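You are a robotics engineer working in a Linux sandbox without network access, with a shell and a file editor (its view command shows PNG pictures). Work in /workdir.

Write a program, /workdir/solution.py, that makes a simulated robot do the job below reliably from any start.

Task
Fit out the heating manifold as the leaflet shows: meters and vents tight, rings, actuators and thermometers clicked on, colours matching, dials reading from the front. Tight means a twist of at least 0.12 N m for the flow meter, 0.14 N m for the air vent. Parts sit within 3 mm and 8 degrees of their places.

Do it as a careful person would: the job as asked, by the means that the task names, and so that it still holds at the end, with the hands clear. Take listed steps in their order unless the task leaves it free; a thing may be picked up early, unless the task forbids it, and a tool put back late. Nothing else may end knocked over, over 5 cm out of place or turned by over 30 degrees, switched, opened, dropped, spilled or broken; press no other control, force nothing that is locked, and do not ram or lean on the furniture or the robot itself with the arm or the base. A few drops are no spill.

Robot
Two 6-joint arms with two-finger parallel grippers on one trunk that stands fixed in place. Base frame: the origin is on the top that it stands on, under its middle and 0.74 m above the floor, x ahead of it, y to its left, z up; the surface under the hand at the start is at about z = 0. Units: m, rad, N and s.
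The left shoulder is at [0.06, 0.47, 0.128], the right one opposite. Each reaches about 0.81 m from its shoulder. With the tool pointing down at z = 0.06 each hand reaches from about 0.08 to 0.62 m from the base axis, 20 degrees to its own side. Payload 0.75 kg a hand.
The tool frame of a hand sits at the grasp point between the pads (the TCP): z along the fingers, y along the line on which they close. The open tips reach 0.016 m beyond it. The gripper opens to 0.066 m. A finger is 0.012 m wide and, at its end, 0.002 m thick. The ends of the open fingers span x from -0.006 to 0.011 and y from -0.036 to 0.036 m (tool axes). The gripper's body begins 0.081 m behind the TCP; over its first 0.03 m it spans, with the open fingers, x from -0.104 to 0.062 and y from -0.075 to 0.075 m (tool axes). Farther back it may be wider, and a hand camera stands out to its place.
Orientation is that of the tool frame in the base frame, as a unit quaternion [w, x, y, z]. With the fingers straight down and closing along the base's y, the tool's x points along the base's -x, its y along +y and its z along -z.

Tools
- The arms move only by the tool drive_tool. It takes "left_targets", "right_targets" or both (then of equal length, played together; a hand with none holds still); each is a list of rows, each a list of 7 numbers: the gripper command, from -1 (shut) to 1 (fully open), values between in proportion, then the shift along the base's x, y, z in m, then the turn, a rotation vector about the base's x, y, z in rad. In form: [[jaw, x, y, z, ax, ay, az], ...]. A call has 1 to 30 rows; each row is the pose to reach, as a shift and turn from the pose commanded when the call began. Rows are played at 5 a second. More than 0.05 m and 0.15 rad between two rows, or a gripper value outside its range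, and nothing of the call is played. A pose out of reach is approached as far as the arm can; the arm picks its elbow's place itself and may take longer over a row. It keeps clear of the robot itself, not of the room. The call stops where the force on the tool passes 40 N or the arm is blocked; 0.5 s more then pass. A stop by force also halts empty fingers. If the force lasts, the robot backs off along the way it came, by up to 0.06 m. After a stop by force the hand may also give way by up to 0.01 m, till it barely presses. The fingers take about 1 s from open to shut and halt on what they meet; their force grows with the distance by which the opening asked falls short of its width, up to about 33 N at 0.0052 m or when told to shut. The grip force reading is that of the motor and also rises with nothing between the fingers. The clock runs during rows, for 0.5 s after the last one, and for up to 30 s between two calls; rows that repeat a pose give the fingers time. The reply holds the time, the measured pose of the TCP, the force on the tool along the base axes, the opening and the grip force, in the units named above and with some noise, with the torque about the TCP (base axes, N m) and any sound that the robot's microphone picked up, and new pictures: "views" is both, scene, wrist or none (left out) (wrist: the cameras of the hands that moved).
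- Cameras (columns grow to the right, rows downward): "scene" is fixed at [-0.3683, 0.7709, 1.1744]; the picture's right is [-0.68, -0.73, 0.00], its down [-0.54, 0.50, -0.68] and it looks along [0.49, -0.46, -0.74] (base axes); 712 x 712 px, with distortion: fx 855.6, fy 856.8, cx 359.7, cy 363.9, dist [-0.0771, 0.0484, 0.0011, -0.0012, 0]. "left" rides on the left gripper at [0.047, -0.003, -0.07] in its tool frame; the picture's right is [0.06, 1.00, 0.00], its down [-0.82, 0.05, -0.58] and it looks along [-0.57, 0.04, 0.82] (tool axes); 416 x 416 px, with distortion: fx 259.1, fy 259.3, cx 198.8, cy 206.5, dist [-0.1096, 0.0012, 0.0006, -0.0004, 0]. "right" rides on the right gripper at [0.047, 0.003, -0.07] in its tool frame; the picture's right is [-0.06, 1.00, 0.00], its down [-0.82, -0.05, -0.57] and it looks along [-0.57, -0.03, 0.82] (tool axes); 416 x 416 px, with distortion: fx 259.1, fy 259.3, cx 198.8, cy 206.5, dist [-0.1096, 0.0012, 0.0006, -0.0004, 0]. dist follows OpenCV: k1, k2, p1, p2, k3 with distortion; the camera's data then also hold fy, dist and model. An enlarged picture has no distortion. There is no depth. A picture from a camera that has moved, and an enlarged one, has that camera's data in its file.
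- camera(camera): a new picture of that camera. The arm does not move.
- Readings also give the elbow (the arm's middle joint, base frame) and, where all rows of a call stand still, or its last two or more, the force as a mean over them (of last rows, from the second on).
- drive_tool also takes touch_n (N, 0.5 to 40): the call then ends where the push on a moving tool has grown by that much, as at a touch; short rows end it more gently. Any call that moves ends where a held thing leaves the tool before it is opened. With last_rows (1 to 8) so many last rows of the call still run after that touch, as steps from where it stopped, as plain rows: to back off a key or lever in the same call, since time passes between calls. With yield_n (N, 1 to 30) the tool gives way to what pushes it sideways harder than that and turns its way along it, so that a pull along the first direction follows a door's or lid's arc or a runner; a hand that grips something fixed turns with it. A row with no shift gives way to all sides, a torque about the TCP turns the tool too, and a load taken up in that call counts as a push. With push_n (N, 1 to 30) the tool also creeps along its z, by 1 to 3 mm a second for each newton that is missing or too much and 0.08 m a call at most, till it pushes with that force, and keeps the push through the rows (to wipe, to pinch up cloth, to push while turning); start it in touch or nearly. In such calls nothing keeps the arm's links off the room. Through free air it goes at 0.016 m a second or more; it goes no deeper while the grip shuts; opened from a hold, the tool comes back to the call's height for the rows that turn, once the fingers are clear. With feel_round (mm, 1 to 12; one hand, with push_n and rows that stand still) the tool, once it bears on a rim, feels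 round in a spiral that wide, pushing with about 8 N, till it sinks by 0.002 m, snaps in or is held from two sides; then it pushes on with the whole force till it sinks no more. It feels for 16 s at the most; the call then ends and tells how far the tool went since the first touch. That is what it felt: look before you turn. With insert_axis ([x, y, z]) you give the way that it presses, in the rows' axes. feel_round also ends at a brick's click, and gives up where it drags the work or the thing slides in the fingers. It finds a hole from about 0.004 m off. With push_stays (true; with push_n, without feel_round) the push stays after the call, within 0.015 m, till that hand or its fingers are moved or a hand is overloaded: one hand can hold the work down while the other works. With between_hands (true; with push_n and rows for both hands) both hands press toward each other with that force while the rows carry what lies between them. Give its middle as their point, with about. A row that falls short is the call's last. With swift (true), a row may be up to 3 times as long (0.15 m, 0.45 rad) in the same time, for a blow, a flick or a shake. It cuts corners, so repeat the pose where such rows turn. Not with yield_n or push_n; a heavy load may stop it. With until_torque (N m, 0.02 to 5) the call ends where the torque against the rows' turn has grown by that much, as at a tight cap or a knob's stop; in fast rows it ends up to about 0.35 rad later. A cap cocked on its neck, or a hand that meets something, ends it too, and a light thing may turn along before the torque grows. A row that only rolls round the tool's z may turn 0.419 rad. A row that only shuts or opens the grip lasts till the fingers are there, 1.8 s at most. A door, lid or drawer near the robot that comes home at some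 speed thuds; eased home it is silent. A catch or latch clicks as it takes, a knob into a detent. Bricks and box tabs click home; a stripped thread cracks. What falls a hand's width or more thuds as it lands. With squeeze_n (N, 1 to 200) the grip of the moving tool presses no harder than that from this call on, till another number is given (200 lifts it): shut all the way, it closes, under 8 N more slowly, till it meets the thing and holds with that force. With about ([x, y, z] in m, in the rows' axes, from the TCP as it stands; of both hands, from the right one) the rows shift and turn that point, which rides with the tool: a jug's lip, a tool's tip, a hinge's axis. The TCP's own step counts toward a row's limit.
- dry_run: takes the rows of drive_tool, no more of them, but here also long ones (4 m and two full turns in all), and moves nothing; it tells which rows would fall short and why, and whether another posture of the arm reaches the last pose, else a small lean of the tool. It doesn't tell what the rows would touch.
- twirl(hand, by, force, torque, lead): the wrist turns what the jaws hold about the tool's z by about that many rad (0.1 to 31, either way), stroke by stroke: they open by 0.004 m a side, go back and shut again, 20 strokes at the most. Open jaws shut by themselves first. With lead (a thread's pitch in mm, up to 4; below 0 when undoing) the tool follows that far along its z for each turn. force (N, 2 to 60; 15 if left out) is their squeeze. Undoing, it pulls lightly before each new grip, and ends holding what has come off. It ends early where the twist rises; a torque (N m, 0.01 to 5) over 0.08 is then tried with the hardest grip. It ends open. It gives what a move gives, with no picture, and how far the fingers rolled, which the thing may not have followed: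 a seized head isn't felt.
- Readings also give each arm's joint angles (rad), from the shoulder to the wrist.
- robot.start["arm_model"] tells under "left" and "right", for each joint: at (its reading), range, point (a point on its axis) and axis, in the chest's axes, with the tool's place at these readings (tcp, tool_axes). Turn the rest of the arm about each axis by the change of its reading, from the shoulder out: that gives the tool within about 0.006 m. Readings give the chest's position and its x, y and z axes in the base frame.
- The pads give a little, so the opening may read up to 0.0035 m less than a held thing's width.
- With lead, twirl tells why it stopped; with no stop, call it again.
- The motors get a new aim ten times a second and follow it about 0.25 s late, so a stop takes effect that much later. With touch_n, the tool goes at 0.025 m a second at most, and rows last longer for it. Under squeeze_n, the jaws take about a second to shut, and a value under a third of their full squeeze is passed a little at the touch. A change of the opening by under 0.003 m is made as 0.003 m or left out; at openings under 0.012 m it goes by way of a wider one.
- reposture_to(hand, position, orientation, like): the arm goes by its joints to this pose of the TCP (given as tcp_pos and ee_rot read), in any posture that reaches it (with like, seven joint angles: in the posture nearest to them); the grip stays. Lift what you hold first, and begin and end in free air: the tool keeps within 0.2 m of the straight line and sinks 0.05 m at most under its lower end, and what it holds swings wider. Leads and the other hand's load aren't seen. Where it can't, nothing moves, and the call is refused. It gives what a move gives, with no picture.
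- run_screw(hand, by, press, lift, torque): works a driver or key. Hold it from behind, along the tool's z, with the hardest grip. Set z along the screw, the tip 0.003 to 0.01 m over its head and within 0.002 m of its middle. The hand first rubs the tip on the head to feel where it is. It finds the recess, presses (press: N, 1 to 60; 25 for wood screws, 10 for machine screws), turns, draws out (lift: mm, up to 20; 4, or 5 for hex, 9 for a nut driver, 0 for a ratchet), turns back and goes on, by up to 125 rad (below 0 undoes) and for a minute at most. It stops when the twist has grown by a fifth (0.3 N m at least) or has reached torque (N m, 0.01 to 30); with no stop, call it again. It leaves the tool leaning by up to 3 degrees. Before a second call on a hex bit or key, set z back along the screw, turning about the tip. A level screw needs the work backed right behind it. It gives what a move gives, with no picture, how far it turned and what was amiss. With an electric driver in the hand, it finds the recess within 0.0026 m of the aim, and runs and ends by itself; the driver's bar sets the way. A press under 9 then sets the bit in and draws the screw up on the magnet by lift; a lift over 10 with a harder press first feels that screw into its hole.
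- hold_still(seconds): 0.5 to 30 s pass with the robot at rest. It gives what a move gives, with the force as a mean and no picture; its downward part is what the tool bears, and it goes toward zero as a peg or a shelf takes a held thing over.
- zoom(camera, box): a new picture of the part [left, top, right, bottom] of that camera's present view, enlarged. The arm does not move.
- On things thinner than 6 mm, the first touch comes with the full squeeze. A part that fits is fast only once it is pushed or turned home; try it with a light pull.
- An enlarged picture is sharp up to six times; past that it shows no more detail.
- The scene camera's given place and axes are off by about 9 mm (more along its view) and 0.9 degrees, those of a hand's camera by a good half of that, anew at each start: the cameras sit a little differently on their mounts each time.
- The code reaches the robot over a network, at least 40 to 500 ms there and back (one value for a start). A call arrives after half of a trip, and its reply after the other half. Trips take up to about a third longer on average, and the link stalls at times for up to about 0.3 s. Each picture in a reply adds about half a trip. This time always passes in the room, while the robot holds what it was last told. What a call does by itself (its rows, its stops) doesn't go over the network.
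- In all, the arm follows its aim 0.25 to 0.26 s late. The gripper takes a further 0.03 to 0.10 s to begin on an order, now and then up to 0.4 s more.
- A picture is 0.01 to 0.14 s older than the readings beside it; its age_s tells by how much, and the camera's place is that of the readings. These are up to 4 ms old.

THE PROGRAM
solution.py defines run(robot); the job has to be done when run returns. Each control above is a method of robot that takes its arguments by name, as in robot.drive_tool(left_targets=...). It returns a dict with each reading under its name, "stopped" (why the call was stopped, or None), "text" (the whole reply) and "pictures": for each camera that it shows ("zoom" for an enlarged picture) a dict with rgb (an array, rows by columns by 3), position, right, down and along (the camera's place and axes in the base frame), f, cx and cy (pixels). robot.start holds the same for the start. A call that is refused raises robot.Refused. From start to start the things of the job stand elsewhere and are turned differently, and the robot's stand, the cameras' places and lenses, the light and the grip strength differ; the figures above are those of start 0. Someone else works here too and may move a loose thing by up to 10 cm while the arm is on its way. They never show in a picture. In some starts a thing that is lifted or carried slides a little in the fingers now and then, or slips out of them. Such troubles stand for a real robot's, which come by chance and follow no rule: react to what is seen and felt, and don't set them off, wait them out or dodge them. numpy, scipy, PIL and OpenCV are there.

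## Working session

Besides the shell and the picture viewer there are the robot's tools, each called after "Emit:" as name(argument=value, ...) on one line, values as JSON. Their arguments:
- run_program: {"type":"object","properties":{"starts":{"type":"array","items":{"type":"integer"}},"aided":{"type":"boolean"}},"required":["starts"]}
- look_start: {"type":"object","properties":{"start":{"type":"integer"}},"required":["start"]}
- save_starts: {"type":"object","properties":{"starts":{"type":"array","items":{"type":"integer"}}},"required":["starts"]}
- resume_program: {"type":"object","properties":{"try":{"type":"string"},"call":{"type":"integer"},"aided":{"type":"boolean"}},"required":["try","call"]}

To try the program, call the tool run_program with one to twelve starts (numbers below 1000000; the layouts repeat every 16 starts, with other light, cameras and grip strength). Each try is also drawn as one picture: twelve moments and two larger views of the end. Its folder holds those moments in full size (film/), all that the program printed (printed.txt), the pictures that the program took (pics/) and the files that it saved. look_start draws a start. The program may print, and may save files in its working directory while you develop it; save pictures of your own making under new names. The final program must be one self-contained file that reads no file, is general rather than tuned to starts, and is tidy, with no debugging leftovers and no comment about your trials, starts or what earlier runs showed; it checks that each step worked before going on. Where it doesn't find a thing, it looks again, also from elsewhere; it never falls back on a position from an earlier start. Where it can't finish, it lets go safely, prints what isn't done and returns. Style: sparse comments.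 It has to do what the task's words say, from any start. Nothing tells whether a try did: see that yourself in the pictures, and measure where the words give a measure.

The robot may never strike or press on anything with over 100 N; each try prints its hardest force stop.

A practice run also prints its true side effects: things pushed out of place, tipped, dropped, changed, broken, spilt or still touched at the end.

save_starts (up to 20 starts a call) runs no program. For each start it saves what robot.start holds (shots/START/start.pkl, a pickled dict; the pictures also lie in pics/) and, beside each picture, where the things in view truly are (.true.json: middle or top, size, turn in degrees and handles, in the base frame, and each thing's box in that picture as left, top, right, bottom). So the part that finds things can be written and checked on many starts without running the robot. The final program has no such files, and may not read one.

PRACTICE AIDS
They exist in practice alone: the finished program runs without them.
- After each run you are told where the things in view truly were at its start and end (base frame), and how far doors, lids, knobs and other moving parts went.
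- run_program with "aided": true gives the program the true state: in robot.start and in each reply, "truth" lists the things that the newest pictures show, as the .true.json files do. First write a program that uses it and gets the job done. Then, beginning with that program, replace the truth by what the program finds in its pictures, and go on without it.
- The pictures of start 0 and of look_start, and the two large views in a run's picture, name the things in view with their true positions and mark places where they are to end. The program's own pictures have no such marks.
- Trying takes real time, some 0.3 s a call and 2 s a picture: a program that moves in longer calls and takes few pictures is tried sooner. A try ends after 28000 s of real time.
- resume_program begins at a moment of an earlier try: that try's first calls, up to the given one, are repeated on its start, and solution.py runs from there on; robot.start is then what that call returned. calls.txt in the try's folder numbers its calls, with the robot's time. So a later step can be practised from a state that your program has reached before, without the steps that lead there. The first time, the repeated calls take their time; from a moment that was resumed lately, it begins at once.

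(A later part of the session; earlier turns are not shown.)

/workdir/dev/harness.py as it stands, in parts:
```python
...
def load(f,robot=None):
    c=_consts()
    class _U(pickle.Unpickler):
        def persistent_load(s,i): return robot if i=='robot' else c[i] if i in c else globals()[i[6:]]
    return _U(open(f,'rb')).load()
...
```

Emit:
run_program(starts=[3009,3011,3012,3013,3014,3015,3017,3018,3019,3021,3022,3023], aided=false)

```text
start 3009: the program ran to its end; ended at 1822 s after 1240 calls; force stops 0; side effects: none; picture: runs/049_start3009/film.png
truly, at the start (base frame, m): lock collar middle [0.201, 0.228, 0.006], turned -72.0 degrees; lock collar middle [0.142, -0.04, 0.006], turned 150.0 degrees; lock collar middle [0.181, 0.465, 0.006], turned 98.0 degrees; lock collar middle [0.159, 0.372, 0.006], turned 152.0 degrees; flow meter middle [0.402, 0.392, 0.05], turned -91.0 degrees; yellow actuator middle [0.127, -0.296, 0.026], turned -128.0 degrees; flow meter middle [0.401, 0.339, 0.05], turned -91.0 degrees; valve adapter ring middle [0.222, -0.308, 0.006], turned -74.0 degrees; green actuator middle [0.38, -0.289, 0.021], turned -179.0 degrees; flow meter middle [0.4, 0.286, 0.05], turned -91.0 degrees; valve adapter ring middle [0.31, -0.269, 0.006], turned -71.0 degrees; orange actuator middle [0.226, -0.427, 0.026], turned -98.0 degrees; flow meter middle [0.399, 0.233, 0.05], turned -91.0 degrees; valve adapter ring middle [0.309, -0.328, 0.006], turned -75.0 degrees; purple actuator middle [0.335, -0.406, 0.026], turned -87.0 degrees; air vent middle [0.342, 0.393, 0.047], turned -91.0 degrees
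truly, at the end (base frame, m): lock collar middle [0.356, -0.007, 0.09], turned -102.0 degrees; lock collar middle [0.354, -0.118, 0.09], turned 150.0 degrees; lock collar middle [0.355, 0.048, 0.09], turned -6.0 degrees; lock collar middle [0.355, -0.063, 0.09], turned -58.0 degrees; flow meter middle [0.355, 0.048, 0.092], turned 179.0 degrees; yellow actuator middle [0.27, 0.048, 0.092], turned 143.0 degrees; flow meter middle [0.355, -0.007, 0.092], turned -135.0 degrees; green actuator middle [0.27, -0.007, 0.092], turned 48.0 degrees; flow meter middle [0.355, -0.062, 0.092], turned 72.0 degrees; orange actuator middle [0.27, -0.062, 0.092], turned -53.0 degrees; flow meter middle [0.355, -0.117, 0.092], turned -107.0 degrees; purple actuator middle [0.27, -0.117, 0.092], turned -42.0 degrees; air vent middle [0.355, -0.173, 0.089], turned -89.0 degrees; red thermometer middle [0.355, 0.105, 0.078], turned -90.0 degrees; air vent middle [0.27, -0.173, 0.089], turned -20.0 degrees; blue thermometer middle [0.27, 0.105, 0.078], turned -90.0 degrees
Trying again after: stopped in row 5 (right hand): the held thing left the tool; the commanded pose is now the measured one

start 3011: the program ran to its end; ended at 1815 s after 1143 calls; force stops 0; side effects: none; picture: runs/049_start3011/film.png
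truly, at the start (base frame, m): lock collar middle [0.449, 0.44, 0.006], turned 16.0 degrees; lock collar middle [0.188, 0.312, 0.006], turned -124.0 degrees; lock collar middle [0.364, 0.141, 0.006], turned 166.0 degrees; lock collar middle [0.23, 0.525, 0.006], turned 46.0 degrees; flow meter middle [0.335, 0.449, 0.05], turned -85.0 degrees; valve adapter ring middle [0.082, -0.102, 0.006], turned -140.0 degrees; yellow actuator middle [0.076, -0.321, 0.026], turned -108.0 degrees; flow meter middle [0.34, 0.396, 0.05], turned -85.0 degrees; valve adapter ring middle [0.188, -0.259, 0.006], turned -106.0 degrees; green actuator middle [0.353, -0.227, 0.026], turned -126.0 degrees; flow meter middle [0.345, 0.344, 0.05], turned -85.0 degrees; valve adapter ring middle [0.229, -0.202, 0.006], turned -97.0 degrees; orange actuator middle [0.177, -0.36, 0.026], turned -96.0 degrees; flow meter middle [0.35, 0.291, 0.05], turned -85.0 degrees; valve adapter ring middle [0.155, -0.19, 0.006], turned -119.0 degrees; purple actuator middle [0.372, -0.301, 0.026], turned -75.0 degrees
truly, at the end (base frame, m): lock collar middle [0.305, -0.013, 0.09], turned -121.0 degrees; lock collar middle [0.305, -0.068, 0.09], turned -122.0 degrees; lock collar middle [0.304, 0.097, 0.09], turned -165.0 degrees; lock collar middle [0.305, 0.043, 0.09], turned -89.0 degrees; flow meter middle [0.305, 0.097, 0.092], turned -175.0 degrees; yellow actuator middle [0.22, 0.097, 0.092], turned 88.0 degrees; flow meter middle [0.305, 0.043, 0.092], turned -145.0 degrees; green actuator middle [0.22, 0.043, 0.092], turned -111.0 degrees; flow meter middle [0.305, -0.013, 0.092], turned -144.0 degrees; orange actuator middle [0.22, -0.013, 0.092], turned -82.0 degrees; flow meter middle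 [0.305, -0.068, 0.092], turned 20.0 degrees; purple actuator middle [0.22, -0.068, 0.092], turned -43.0 degrees; air vent middle [0.22, -0.123, 0.089], turned -9.0 degrees; red thermometer middle [0.305, 0.155, 0.078], turned -90.0 degrees; air vent middle [0.305, -0.123, 0.089], turned -59.0 degrees; blue thermometer middle [0.22, 0.155, 0.078], turned -90.0 degrees

start 3012: the program ran to its end; ended at 1640 s after 1195 calls; force stops 0; side effects: none; picture: runs/049_start3012/film.png
truly, at the start (base frame, m): lock collar middle [0.524, 0.462, 0.006], turned 42.0 degrees; lock collar middle [0.173, 0.29, 0.006], turned 76.0 degrees; lock collar middle [0.191, 0.146, 0.006], turned 160.0 degrees; lock collar middle [0.061, 0.308, 0.006], turned -129.0 degrees; flow meter middle [0.357, 0.435, 0.05], turned -108.0 degrees; valve adapter ring middle [0.167, -0.209, 0.006], turned -96.0 degrees; yellow actuator middle [0.209, -0.406, 0.026], turned -97.0 degrees; flow meter middle [0.341, 0.384, 0.05], turned -108.0 degrees; valve adapter ring middle [0.189, -0.314, 0.006], turned -115.0 degrees; green actuator middle [0.377, -0.279, 0.026], turned -78.0 degrees; flow meter middle [0.325, 0.334, 0.05], turned -108.0 degrees; valve adapter ring middle [0.314, -0.287, 0.006], turned -86.0 degrees; orange actuator middle [0.37, -0.438, 0.026], turned -108.0 degrees; flow meter middle [0.308, 0.284, 0.05], turned -108.0 degrees; valve adapter ring middle [0.317, -0.361, 0.006], turned -72.0 degrees; purple actuator middle [0.46, -0.374, 0.026], turned -75.0 degrees
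truly, at the end (base frame, m): lock collar middle [0.355, 0.048, 0.09], turned -46.0 degrees; lock collar middle [0.355, -0.063, 0.09], turned 77.0 degrees; lock collar middle [0.355, -0.117, 0.09], turned 10.0 degrees; lock collar middle [0.354, -0.007, 0.09], turned 141.0 degrees; flow meter middle [0.355, 0.048, 0.092], turned 164.0 degrees; yellow actuator middle [0.27, 0.048, 0.092], turned -172.0 degrees; flow meter middle [0.355, -0.007, 0.092], turned 104.0 degrees; green actuator middle [0.27, -0.007, 0.092], turned -47.0 degrees; flow meter middle [0.355, -0.063, 0.092], turned 85.0 degrees; orange actuator middle [0.27, -0.063, 0.092], turned -48.0 degrees; flow meter middle [0.355, -0.117, 0.092], turned -108.0 degrees; purple actuator middle [0.27, -0.117, 0.092], turned -30.0 degrees; air vent middle [0.27, -0.173, 0.089], turned 178.0 degrees; red thermometer middle [0.355, 0.105, 0.078], turned -91.0 degrees; air vent middle [0.355, -0.173, 0.089], turned -176.0 degrees; blue thermometer middle [0.27, 0.105, 0.078], turned -90.0 degrees

start 3013: the program ran to its end; ended at 1825 s after 1244 calls; force stops 0; side effects: none; picture: runs/049_start3013/film.png
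truly, at the start (base frame, m): lock collar middle [0.237, 0.46, 0.006], turned -151.0 degrees; lock collar middle [0.195, 0.359, 0.006], turned -134.0 degrees; lock collar middle [0.144, 0.297, 0.006], turned -20.0 degrees; lock collar middle [0.464, 0.139, 0.006], turned 61.0 degrees; flow meter middle [0.392, 0.378, 0.05], turned -99.0 degrees; valve adapter ring middle [0.134, -0.265, 0.006], turned -74.0 degrees; yellow actuator middle [0.226, -0.41, 0.021], turned -179.0 degrees; flow meter middle [0.384, 0.325, 0.05], turned -99.0 degrees; valve adapter ring middle [0.154, -0.333, 0.006], turned -91.0 degrees; green actuator middle [0.39, -0.254, 0.026], turned -84.0 degrees; flow meter middle [0.376, 0.273, 0.05], turned -99.0 degrees; valve adapter ring middle [0.245, -0.273, 0.006], turned -136.0 degrees; orange actuator middle [0.419, -0.411, 0.026], turned -81.0 degrees; flow meter middle [0.368, 0.22, 0.05], turned -99.0 degrees; valve adapter ring middle [0.272, -0.344, 0.006], turned -101.0 degrees; purple actuator middle [0.319, -0.407, 0.026], turned -68.0 degrees
truly, at the end (base frame, m): lock collar middle [0.354, 0.048, 0.09], turned 104.0 degrees; lock collar middle [0.355, -0.007, 0.09], turned 47.0 degrees; lock collar middle [0.355, -0.063, 0.09], turned 5.0 degrees; lock collar middle [0.355, -0.117, 0.09], turned -74.0 degrees; flow meter middle [0.355, 0.048, 0.092], turned -172.0 degrees; yellow actuator middle [0.27, 0.048, 0.092], turned 106.0 degrees; flow meter middle [0.355, -0.007, 0.092], turned -106.0 degrees; green actuator middle [0.27, -0.007, 0.092], turned -100.0 degrees; flow meter middle [0.355, -0.062, 0.092], turned 84.0 degrees; orange actuator middle [0.27, -0.062, 0.092], turned 9.0 degrees; flow meter middle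 [0.355, -0.117, 0.092], turned -99.0 degrees; purple actuator middle [0.27, -0.117, 0.092], turned -23.0 degrees; air vent middle [0.27, -0.173, 0.089], turned -173.0 degrees; red thermometer middle [0.355, 0.105, 0.078], turned -91.0 degrees; air vent middle [0.355, -0.173, 0.089], turned -106.0 degrees; blue thermometer middle [0.27, 0.105, 0.078], turned -90.0 degrees
Trying again after: the lock collar is not where it was seen

start 3014: the program ran to its end; ended at 1401 s after 1156 calls; force stops 0; side effects: none; picture: runs/049_start3014/film.png
truly, at the start (base frame, m): lock collar middle [0.413, 0.526, 0.006], turned 43.0 degrees; lock collar middle [0.431, 0.633, 0.006], turned 39.0 degrees; lock collar middle [0.12, 0.589, 0.006], turned -148.0 degrees; lock collar middle [0.164, 0.779, 0.006], turned 89.0 degrees; flow meter middle [0.268, 0.643, 0.05], turned -81.0 degrees; valve adapter ring middle [0.118, 0.016, 0.006], turned -108.0 degrees; yellow actuator middle [0.092, -0.162, 0.026], turned -122.0 degrees; flow meter middle [0.276, 0.59, 0.05], turned -81.0 degrees; valve adapter ring middle [0.171, -0.133, 0.006], turned 26.0 degrees; green actuator middle [0.441, -0.009, 0.026], turned -118.0 degrees; flow meter middle [0.283, 0.538, 0.05], turned -81.0 degrees; valve adapter ring middle [0.195, -0.029, 0.006], turned -93.0 degrees; orange actuator middle [0.199, -0.213, 0.021], turned 81.0 degrees; flow meter middle [0.291, 0.485, 0.05], turned -81.0 degrees; valve adapter ring middle [0.246, -0.085, 0.006], turned -76.0 degrees; purple actuator middle [0.402, -0.107, 0.026], turned -94.0 degrees
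truly, at the end (base frame, m): lock collar middle [0.305, 0.132, 0.09], turned 58.0 degrees; lock collar middle [0.305, 0.242, 0.09], turned -96.0 degrees; lock collar middle [0.305, 0.188, 0.09], turned 47.0 degrees; lock collar middle [0.305, 0.297, 0.09], turned -76.0 degrees; flow meter middle [0.305, 0.297, 0.092], turned 147.0 degrees; yellow actuator middle [0.22, 0.297, 0.092], turned -106.0 degrees; flow meter middle [0.305, 0.242, 0.092], turned 97.0 degrees; green actuator middle [0.22, 0.243, 0.092], turned 36.0 degrees; flow meter middle [0.305, 0.188, 0.092], turned 83.0 degrees; orange actuator middle [0.22, 0.188, 0.092], turned 12.0 degrees; flow meter middle [0.305, 0.132, 0.092], turned 24.0 degrees; purple actuator middle [0.22, 0.133, 0.092], turned 70.0 degrees; air vent middle [0.22, 0.077, 0.089], turned -107.0 degrees; red thermometer middle [0.305, 0.355, 0.078], turned -91.0 degrees; air vent middle [0.305, 0.077, 0.089], turned -107.0 degrees; blue thermometer middle [0.22, 0.355, 0.078], turned -91.0 degrees

start 3015: the program ran to its end; ended at 1384 s after 1103 calls; force stops 0; side effects: none; picture: runs/049_start3015/film.png
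truly, at the start (base frame, m): lock collar middle [0.141, 0.104, 0.006], turned 6.0 degrees; lock collar middle [0.558, 0.39, 0.006], turned 94.0 degrees; lock collar middle [0.52, 0.313, 0.006], turned 45.0 degrees; lock collar middle [0.181, -0.088, 0.006], turned 168.0 degrees; flow meter middle [0.4, 0.386, 0.05], turned -101.0 degrees; valve adapter ring middle [0.204, -0.289, 0.006], turned -122.0 degrees; yellow actuator middle [0.223, -0.454, 0.026], turned -86.0 degrees; flow meter middle [0.389, 0.334, 0.05], turned -101.0 degrees; valve adapter ring middle [0.099, -0.322, 0.006], turned -64.0 degrees; green actuator middle [0.402, -0.285, 0.026], turned -79.0 degrees; flow meter middle [0.379, 0.282, 0.05], turned -101.0 degrees; valve adapter ring middle [0.277, -0.268, 0.006], turned -76.0 degrees; orange actuator middle [0.307, -0.412, 0.026], turned -79.0 degrees; flow meter middle [0.369, 0.23, 0.05], turned -101.0 degrees; valve adapter ring middle [0.29, -0.348, 0.006], turned -89.0 degrees; purple actuator middle [0.473, -0.324, 0.026], turned -80.0 degrees
truly, at the end (base frame, m): lock collar middle [0.355, -0.063, 0.09], turned 51.0 degrees; lock collar middle [0.355, 0.048, 0.09], turned 5.0 degrees; lock collar middle [0.355, -0.007, 0.09], turned -75.0 degrees; lock collar middle [0.355, -0.118, 0.09], turned -162.0 degrees; flow meter middle [0.355, 0.048, 0.092], turned -176.0 degrees; yellow actuator middle [0.27, 0.047, 0.092], turned -116.0 degrees; flow meter middle [0.355, -0.007, 0.092], turned -112.0 degrees; green actuator middle [0.27, -0.008, 0.092], turned -49.0 degrees; flow meter middle [0.355, -0.063, 0.092], turned 93.0 degrees; orange actuator middle [0.27, -0.062, 0.092], turned -34.0 degrees; flow meter middle [0.355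, -0.118, 0.092], turned -86.0 degrees; purple actuator middle [0.27, -0.117, 0.092], turned -35.0 degrees; air vent middle [0.27, -0.173, 0.089], turned -173.0 degrees; red thermometer middle [0.355, 0.105, 0.078], turned -90.0 degrees; air vent middle [0.355, -0.173, 0.089], turned -161.0 degrees; blue thermometer middle [0.27, 0.105, 0.078], turned -91.0 degrees

start 3017: the program ran to its end; ended at 1818 s after 1291 calls; force stops 0; side effects: none; picture: runs/049_start3017/film.png
truly, at the start (base frame, m): lock collar middle [0.027, 0.254, 0.006], turned -130.0 degrees; lock collar middle [0.275, 0.22, 0.006], turned 87.0 degrees; lock collar middle [0.162, 0.147, 0.006], turned 173.0 degrees; lock collar middle [0.202, 0.463, 0.006], turned 153.0 degrees; flow meter middle [0.42, 0.414, 0.05], turned -76.0 degrees; valve adapter ring middle [0.172, -0.259, 0.006], turned -89.0 degrees; yellow actuator middle [0.139, -0.323, 0.026], turned -66.0 degrees; flow meter middle [0.433, 0.363, 0.05], turned -76.0 degrees; valve adapter ring middle [0.236, -0.29, 0.006], turned -116.0 degrees; green actuator middle [0.366, -0.276, 0.026], turned -76.0 degrees; flow meter middle [0.447, 0.311, 0.05], turned -76.0 degrees; valve adapter ring middle [0.303, -0.254, 0.006], turned -92.0 degrees; orange actuator middle [0.299, -0.47, 0.021], turned 61.0 degrees; flow meter middle [0.46, 0.26, 0.05], turned -76.0 degrees; valve adapter ring middle [0.308, -0.349, 0.006], turned -110.0 degrees; purple actuator middle [0.392, -0.394, 0.026], turned -121.0 degrees
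truly, at the end (base frame, m): lock collar middle [0.355, -0.007, 0.09], turned -131.0 degrees; lock collar middle [0.355, -0.062, 0.09], turned 177.0 degrees; lock collar middle [0.355, -0.118, 0.09], turned -172.0 degrees; lock collar middle [0.354, 0.048, 0.09], turned 49.0 degrees; flow meter middle [0.355, 0.048, 0.092], turned -177.0 degrees; yellow actuator middle [0.27, 0.048, 0.092], turned -155.0 degrees; flow meter middle [0.355, -0.007, 0.092], turned -128.0 degrees; green actuator middle [0.27, -0.007, 0.092], turned -31.0 degrees; flow meter middle [0.355, -0.062, 0.092], turned 80.0 degrees; orange actuator middle [0.27, -0.062, 0.092], turned 32.0 degrees; flow meter middle [0.355, -0.117, 0.092], turned -105.0 degrees; purple actuator middle [0.27, -0.117, 0.092], turned -76.0 degrees; air vent middle [0.27, -0.173, 0.089], turned -164.0 degrees; red thermometer middle [0.355, 0.105, 0.078], turned -90.0 degrees; air vent middle [0.355, -0.173, 0.089], turned -130.0 degrees; blue thermometer middle [0.27, 0.105, 0.078], turned -90.0 degrees

start 3018: the program ran to its end; ended at 1428 s after 1124 calls; force stops 0; side effects: none; picture: runs/049_start3018/film.png
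truly, at the start (base frame, m): lock collar middle [0.132, 0.29, 0.006], turned 100.0 degrees; lock collar middle [0.151, 0.08, 0.006], turned 166.0 degrees; lock collar middle [0.239, 0.393, 0.006], turned 17.0 degrees; lock collar middle [0.428, 0.162, 0.006], turned -99.0 degrees; flow meter middle [0.417, 0.499, 0.05], turned -87.0 degrees; valve adapter ring middle [0.143, -0.109, 0.006], turned -58.0 degrees; yellow actuator middle [0.262, -0.39, 0.026], turned -94.0 degrees; flow meter middle [0.42, 0.446, 0.05], turned -87.0 degrees; valve adapter ring middle [0.168, -0.301, 0.006], turned -51.0 degrees; green actuator middle [0.447, -0.21, 0.026], turned -61.0 degrees; flow meter middle [0.422, 0.393, 0.05], turned -87.0 degrees; valve adapter ring middle [0.307, -0.205, 0.006], turned -89.0 degrees; orange actuator middle [0.42, -0.401, 0.026], turned -86.0 degrees; flow meter middle [0.425, 0.34, 0.05], turned -87.0 degrees; valve adapter ring middle [0.298, -0.281, 0.006], turned 94.0 degrees; purple actuator middle [0.426, -0.318, 0.026], turned -89.0 degrees
truly, at the end (base frame, m): lock collar middle [0.355, 0.043, 0.09], turned 41.0 degrees; lock collar middle [0.355, -0.068, 0.09], turned 180.0 degrees; lock collar middle [0.354, 0.098, 0.09], turned -58.0 degrees; lock collar middle [0.354, -0.012, 0.09], turned 114.0 degrees; flow meter middle [0.355, 0.098, 0.092], turned 168.0 degrees; yellow actuator middle [0.27, 0.098, 0.092], turned -48.0 degrees; flow meter middle [0.355, 0.043, 0.092], turned -136.0 degrees; green actuator middle [0.27, 0.043, 0.092], turned -31.0 degrees; flow meter middle [0.355, -0.012, 0.092], turned -146.0 degrees; orange actuator middle [0.27, -0.012, 0.092], turned -41.0 degrees; flow meter middle [0.355,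 -0.067, 0.092], turned 64.0 degrees; purple actuator middle [0.27, -0.067, 0.092], turned -59.0 degrees; air vent middle [0.27, -0.123, 0.089], turned 177.0 degrees; red thermometer middle [0.355, 0.155, 0.078], turned -90.0 degrees; air vent middle [0.355, -0.123, 0.089], turned -172.0 degrees; blue thermometer middle [0.27, 0.155, 0.078], turned -91.0 degrees

start 3019: the program ran to its end; ended at 1584 s after 1176 calls; force stops 0; side effects: none; picture: runs/049_start3019/film.png
truly, at the start (base frame, m): lock collar middle [0.161, 0.255, 0.006], turned 46.0 degrees; lock collar middle [0.604, 0.357, 0.006], turned 56.0 degrees; lock collar middle [0.467, 0.549, 0.006], turned -64.0 degrees; lock collar middle [0.16, -0.06, 0.006], turned 22.0 degrees; flow meter middle [0.376, 0.463, 0.05], turned -100.0 degrees; valve adapter ring middle [0.201, -0.214, 0.006], turned -104.0 degrees; yellow actuator middle [0.137, -0.253, 0.026], turned -80.0 degrees; flow meter middle [0.367, 0.411, 0.05], turned -100.0 degrees; valve adapter ring middle [0.241, -0.305, 0.006], turned -98.0 degrees; green actuator middle [0.425, -0.221, 0.021], turned 137.0 degrees; flow meter middle [0.358, 0.359, 0.05], turned -100.0 degrees; valve adapter ring middle [0.305, -0.208, 0.006], turned -75.0 degrees; orange actuator middle [0.269, -0.396, 0.026], turned -95.0 degrees; flow meter middle [0.349, 0.307, 0.05], turned -100.0 degrees; valve adapter ring middle [0.34, -0.285, 0.006], turned -90.0 degrees; purple actuator middle [0.4, -0.344, 0.026], turned -86.0 degrees
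truly, at the end (base frame, m): lock collar middle [0.355, -0.012, 0.09], turned 16.0 degrees; lock collar middle [0.355, 0.043, 0.09], turned -141.0 degrees; lock collar middle [0.354, 0.098, 0.09], turned -168.0 degrees; lock collar middle [0.354, -0.068, 0.09], turned 36.0 degrees; flow meter middle [0.355, 0.098, 0.092], turned 169.0 degrees; yellow actuator middle [0.27, 0.098, 0.092], turned -79.0 degrees; flow meter middle [0.355, 0.043, 0.092], turned -129.0 degrees; green actuator middle [0.27, 0.043, 0.092], turned -60.0 degrees; flow meter middle [0.355, -0.012, 0.092], turned 96.0 degrees; orange actuator middle [0.27, -0.012, 0.092], turned -65.0 degrees; flow meter middle [0.355, -0.067, 0.092], turned 51.0 degrees; purple actuator middle [0.27, -0.067, 0.092], turned -55.0 degrees; air vent middle [0.27, -0.123, 0.089], turned 155.0 degrees; red thermometer middle [0.355, 0.155, 0.078], turned -92.0 degrees; air vent middle [0.355, -0.123, 0.089], turned 169.0 degrees; blue thermometer middle [0.27, 0.155, 0.078], turned -91.0 degrees

start 3021: the program ran to its end; ended at 1592 s after 1098 calls; force stops 0; side effects: none; picture: runs/049_start3021/film.png
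truly, at the start (base frame, m): lock collar middle [0.44, 0.226, 0.006], turned 83.0 degrees; lock collar middle [0.468, 0.572, 0.006], turned 81.0 degrees; lock collar middle [0.388, 0.631, 0.006], turned -78.0 degrees; lock collar middle [0.431, 0.483, 0.006], turned -88.0 degrees; flow meter middle [0.34, 0.523, 0.05], turned -94.0 degrees; valve adapter ring middle [0.197, -0.185, 0.006], turned -94.0 degrees; yellow actuator middle [0.179, -0.318, 0.026], turned -89.0 degrees; flow meter middle [0.337, 0.47, 0.05], turned -94.0 degrees; valve adapter ring middle [0.223, -0.258, 0.006], turned -96.0 degrees; green actuator middle [0.431, -0.171, 0.026], turned -117.0 degrees; flow meter middle [0.333, 0.417, 0.05], turned -94.0 degrees; valve adapter ring middle [0.288, -0.188, 0.006], turned -109.0 degrees; orange actuator middle [0.271, -0.36, 0.026], turned -115.0 degrees; flow meter middle [0.33, 0.364, 0.05], turned -94.0 degrees; valve adapter ring middle [0.313, -0.26, 0.006], turned -109.0 degrees; purple actuator middle [0.464, -0.245, 0.026], turned -54.0 degrees
truly, at the end (base frame, m): lock collar middle [0.355, -0.017, 0.09], turned 84.0 degrees; lock collar middle [0.354, 0.093, 0.09], turned -54.0 degrees; lock collar middle [0.354, 0.148, 0.09], turned 163.0 degrees; lock collar middle [0.354, 0.038, 0.09], turned 137.0 degrees; flow meter middle [0.355, 0.148, 0.092], turned 161.0 degrees; yellow actuator middle [0.27, 0.148, 0.092], turned -28.0 degrees; flow meter middle [0.355, 0.093, 0.092], turned 102.0 degrees; green actuator middle [0.27, 0.092, 0.092], turned -101.0 degrees; flow meter middle [0.355, 0.038, 0.092], turned -154.0 degrees; orange actuator middle [0.27, 0.037, 0.092], turned -85.0 degrees; flow meter middle [0.355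, -0.017, 0.092], turned -3.0 degrees; purple actuator middle [0.27, -0.018, 0.092], turned -23.0 degrees; air vent middle [0.27, -0.073, 0.089], turned -48.0 degrees; red thermometer middle [0.355, 0.205, 0.078], turned -90.0 degrees; air vent middle [0.355, -0.073, 0.089], turned 137.0 degrees; blue thermometer middle [0.27, 0.205, 0.079], turned -90.0 degrees

start 3022: the program ran to its end; ended at 1723 s after 1254 calls; force stops 0; side effects: none; picture: runs/049_start3022/film.png
truly, at the start (base frame, m): lock collar middle [0.25, 0.434, 0.006], turned 3.0 degrees; lock collar middle [0.136, 0.193, 0.006], turned -180.0 degrees; lock collar middle [0.463, 0.15, 0.006], turned 161.0 degrees; lock collar middle [0.103, 0.343, 0.006], turned -121.0 degrees; flow meter middle [0.489, 0.399, 0.05], turned -95.0 degrees; valve adapter ring middle [0.14, -0.255, 0.006], turned -117.0 degrees; yellow actuator middle [0.161, -0.344, 0.021], turned 145.0 degrees; flow meter middle [0.484, 0.347, 0.05], turned -95.0 degrees; valve adapter ring middle [0.238, -0.328, 0.006], turned -124.0 degrees; green actuator middle [0.382, -0.264, 0.026], turned -76.0 degrees; flow meter middle [0.48, 0.294, 0.05], turned -95.0 degrees; valve adapter ring middle [0.316, -0.288, 0.006], turned -80.0 degrees; orange actuator middle [0.354, -0.466, 0.021], turned -175.0 degrees; flow meter middle [0.475, 0.241, 0.05], turned -95.0 degrees; valve adapter ring middle [0.241, -0.256, 0.006], turned -74.0 degrees; purple actuator middle [0.422, -0.376, 0.026], turned -112.0 degrees
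truly, at the end (base frame, m): lock collar middle [0.355, 0.048, 0.09], turned -72.0 degrees; lock collar middle [0.355, -0.007, 0.09], turned 120.0 degrees; lock collar middle [0.356, -0.117, 0.09], turned 71.0 degrees; lock collar middle [0.355, -0.063, 0.09], turned 62.0 degrees; flow meter middle [0.355, 0.048, 0.092], turned 180.0 degrees; yellow actuator middle [0.27, 0.048, 0.092], turned 137.0 degrees; flow meter middle [0.355, -0.007, 0.092], turned -165.0 degrees; green actuator middle [0.27, -0.008, 0.092], turned -60.0 degrees; flow meter middle [0.355, -0.063, 0.092], turned 85.0 degrees; orange actuator middle [0.27, -0.062, 0.092], turned 15.0 degrees; flow meter middle [0.355, -0.117, 0.092], turned -97.0 degrees; purple actuator middle [0.27, -0.118, 0.092], turned -20.0 degrees; air vent middle [0.27, -0.173, 0.089], turned -164.0 degrees; red thermometer middle [0.355, 0.105, 0.078], turned -91.0 degrees; air vent middle [0.355, -0.173, 0.089], turned -109.0 degrees; blue thermometer middle [0.27, 0.105, 0.078], turned -91.0 degrees

start 3023: the program ran to its end; ended at 1457 s after 1172 calls; force stops 0; side effects: none; picture: runs/049_start3023/film.png
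truly, at the start (base frame, m): lock collar middle [0.425, 0.602, 0.006], turned 156.0 degrees; lock collar middle [0.488, 0.385, 0.006], turned 40.0 degrees; lock collar middle [0.333, 0.613, 0.006], turned 149.0 degrees; lock collar middle [0.162, 0.155, 0.006], turned -97.0 degrees; flow meter middle [0.389, 0.481, 0.05], turned -126.0 degrees; valve adapter ring middle [0.153, -0.108, 0.006], turned -124.0 degrees; yellow actuator middle [0.127, -0.317, 0.026], turned -86.0 degrees; flow meter middle [0.358, 0.438, 0.05], turned -126.0 degrees; valve adapter ring middle [0.188, -0.221, 0.006], turned -125.0 degrees; green actuator middle [0.368, -0.159, 0.026], turned -94.0 degrees; flow meter middle [0.327, 0.396, 0.05], turned -126.0 degrees; valve adapter ring middle [0.297, -0.168, 0.006], turned -127.0 degrees; orange actuator middle [0.447, -0.329, 0.026], turned -66.0 degrees; flow meter middle [0.296, 0.353, 0.05], turned -126.0 degrees; valve adapter ring middle [0.286, -0.289, 0.006], turned -57.0 degrees; purple actuator middle [0.371, -0.27, 0.026], turned -95.0 degrees
truly, at the end (base frame, m): lock collar middle [0.354, 0.093, 0.09], turned 12.0 degrees; lock collar middle [0.355, 0.038, 0.09], turned -80.0 degrees; lock collar middle [0.355, 0.148, 0.09], turned 29.0 degrees; lock collar middle [0.356, -0.017, 0.09], turned -158.0 degrees; flow meter middle [0.355, 0.148, 0.092], turned 144.0 degrees; yellow actuator middle [0.27, 0.147, 0.092], turned -116.0 degrees; flow meter middle [0.355, 0.093, 0.092], turned 95.0 degrees; green actuator middle [0.27, 0.093, 0.092], turned -90.0 degrees; flow meter middle [0.355, 0.038, 0.092], turned 84.0 degrees; orange actuator middle [0.27, 0.038, 0.092], turned -20.0 degrees; flow meter middle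 [0.355, -0.017, 0.092], turned 13.0 degrees; purple actuator middle [0.27, -0.017, 0.092], turned -65.0 degrees; air vent middle [0.27, -0.073, 0.089], turned -74.0 degrees; red thermometer middle [0.355, 0.205, 0.078], turned -91.0 degrees; air vent middle [0.355, -0.073, 0.089], turned 144.0 degrees; blue thermometer middle [0.27, 0.205, 0.078], turned -91.0 degrees
Trying again after: the yellow actuator is not where it was seen
```

View /workdir/runs/049_start3009/film.png

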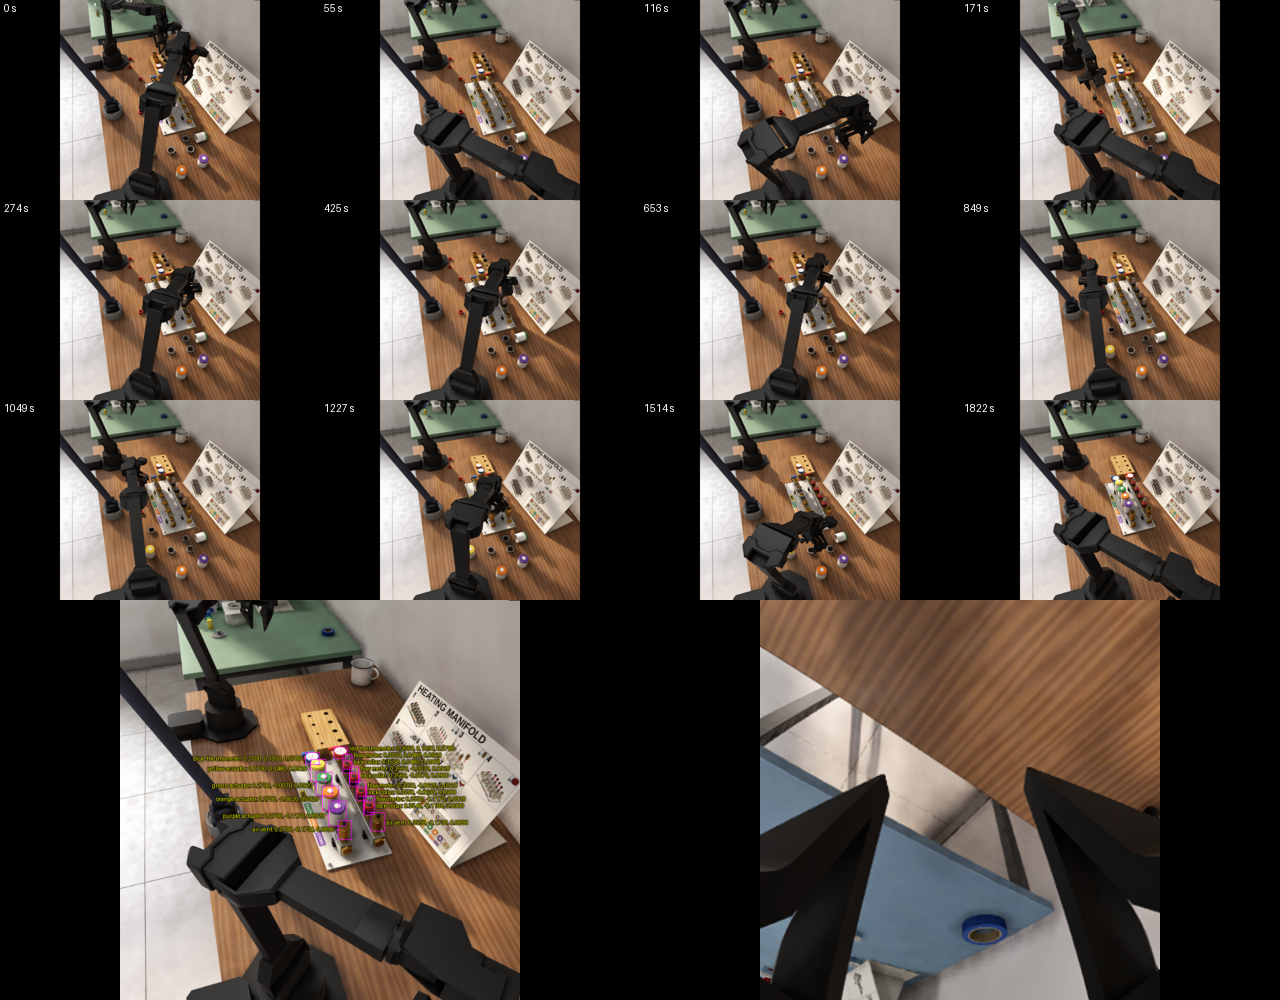

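```bash
cd /workdir; ls runs/049_start3009 runs/049_start3009/film; head -c 1500 runs/049_start3009/calls.txt; cat dev/lastpics.py; python - <<'E'
import pickle
c=pickle.load(open('/workdir/runs/049_start3009/calls.pkl','rb'))
print(type(c),len(c)); print(str(c[200])[:800])
E
```

```text
runs/049_start3009:
calls.txt
film
film.png
pics
printed.txt
solution.py

runs/049_start3009/film:
00_0s.png
01_55s.png
02_116s.png
03_171s.png
04_274s.png
05_425s.png
06_653s.png
07_849s.png
08_1049s.png
09_1227s.png
10_1514s.png
11_1822s.png
1 0.9 s reposture_to
2 6.5 s drive_tool
3 7.5 s reposture_to
4 13.3 s drive_tool
5 13.5 s camera
6 27.9 s drive_tool
7 28.2 s camera
8 28.5 s camera
9 32.3 s drive_tool
10 32.5 s camera
11 35.1 s drive_tool
12 35.3 s camera
13 35.7 s camera
14 39.7 s drive_tool
15 40.0 s camera
16 40.3 s camera
17 43.3 s drive_tool
18 43.5 s camera
19 46.1 s drive_tool
20 46.4 s camera
21 50.1 s drive_tool
22 50.4 s camera
23 55.4 s drive_tool
24 60.7 s drive_tool
25 60.9 s camera
26 61.3 s camera
27 65.0 s drive_tool
28 65.3 s camera
29 68.1 s drive_tool
30 68.3 s camera
31 68.7 s camera
32 72.7 s drive_tool
33 73.0 s camera
34 75.9 s drive_tool
35 76.2 s camera
36 76.5 s camera
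37 79.1 s drive_tool
38 79.4 s camera
39 79.7 s camera
40 83.5 s drive_tool
41 83.8 s camera
42 96.0 s drive_tool
43 96.3 s camera
44 96.7 s camera
45 102.1 s drive_tool
46 102.4 s camera
47 102.8 s camera
48 109.1 s drive_tool
49 110.7 s drive_tool
50 115.7 s drive_tool
51 117.6 s drive_tool
52 117.9 s camera
53 118.3 s camera
54 123.6 s drive_tool
55 123.9 s camera
56 128.0 s drive_tool
57 128.2 s camera
58 134.9 s drive_tool
59 135.1 s camera
60 135.5 s camera
61 138.6 s drive_tool
62 142.0 s drive_tool
63 142.2 s camera
64 142.6 s camera
65 145.5 s dry_run
66 148.3 s drive_tool
67 148.6 s camera
68 149.0 s camera
69 152.3 s drive_tool
70 153.6 s drive_tool
71 154.8 s drive_tool
72 156.3 s drive_tool
73 157.2 s dry_run
74 161.3 s drive_tool
75 161.6 s camera
76 161.9 s camera
77 163.9 s drive_tool
78 165.2 s driveimport sys,glob,cv2,numpy as np
def last(run,n):
    return sorted(glob.glob(f'/workdir/runs/{run}/pics/*.png'),key=lambda f:int(f.split('/')[-1].split('_')[0]))[-n:]
n=int(sys.argv[1]); ims=[]
for run in sys.argv[2:]:
    for f in last(run,n):
        im=cv2.resize(cv2.imread(f),(416,416)); cv2.putText(im,run[-6:]+' '+f.split('/')[-1],(5,15),0,0.5,(0,255,255),1); ims.append(im)
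c=4
while len(ims)%c: ims.append(np.zeros_like(ims[0]))
cv2.imwrite('/workdir/v/a.png',np.vstack([np.hstack(ims[i:i+c]) for i in range(0,len(ims),c)]))Traceback (most recent call last):
  File "<stdin>", line 2, in <module>
FileNotFoundError: [Errno 2] No such file or directory: '/workdir/runs/049_start3009/calls.pkl'
```

```bash
cd /workdir; python - <<'E'
import glob,cv2,numpy as np
ims=[]
for r in sorted(glob.glob('runs/049_*')):
    f=sorted(glob.glob(r+'/film/*.png'))[-1]
    im=cv2.imread(f); im=cv2.resize(im,(480,480),interpolation=cv2.INTER_AREA)
    cv2.putText(im,r[-4:],(5,20),0,0.7,(0,255,255),2); ims.append(im)
cv2.imwrite('v/ends.png',np.vstack([np.hstack(ims[i:i+4]) for i in range(0,12,4)]))
E
python dev/lastpics.py 1 $(ls runs | grep ^049_); ls runs/049_start3009/pics | wc -l; ls runs/049_start3009/pics | tail -5; cat runs/049_start3009/printed.txt; grep -v -E "drive_tool$|camera$|dry_run$" runs/049_start3009/calls.txt
```

```text
464
987_left.png
995_left.json
995_left.png
996_left.json
996_left.png
Trying again after: stopped in row 5 (right hand): the held thing left the tool; the commanded pose is now the measured one
1 0.9 s reposture_to
3 7.5 s reposture_to
598 861.4 s reposture_to
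```

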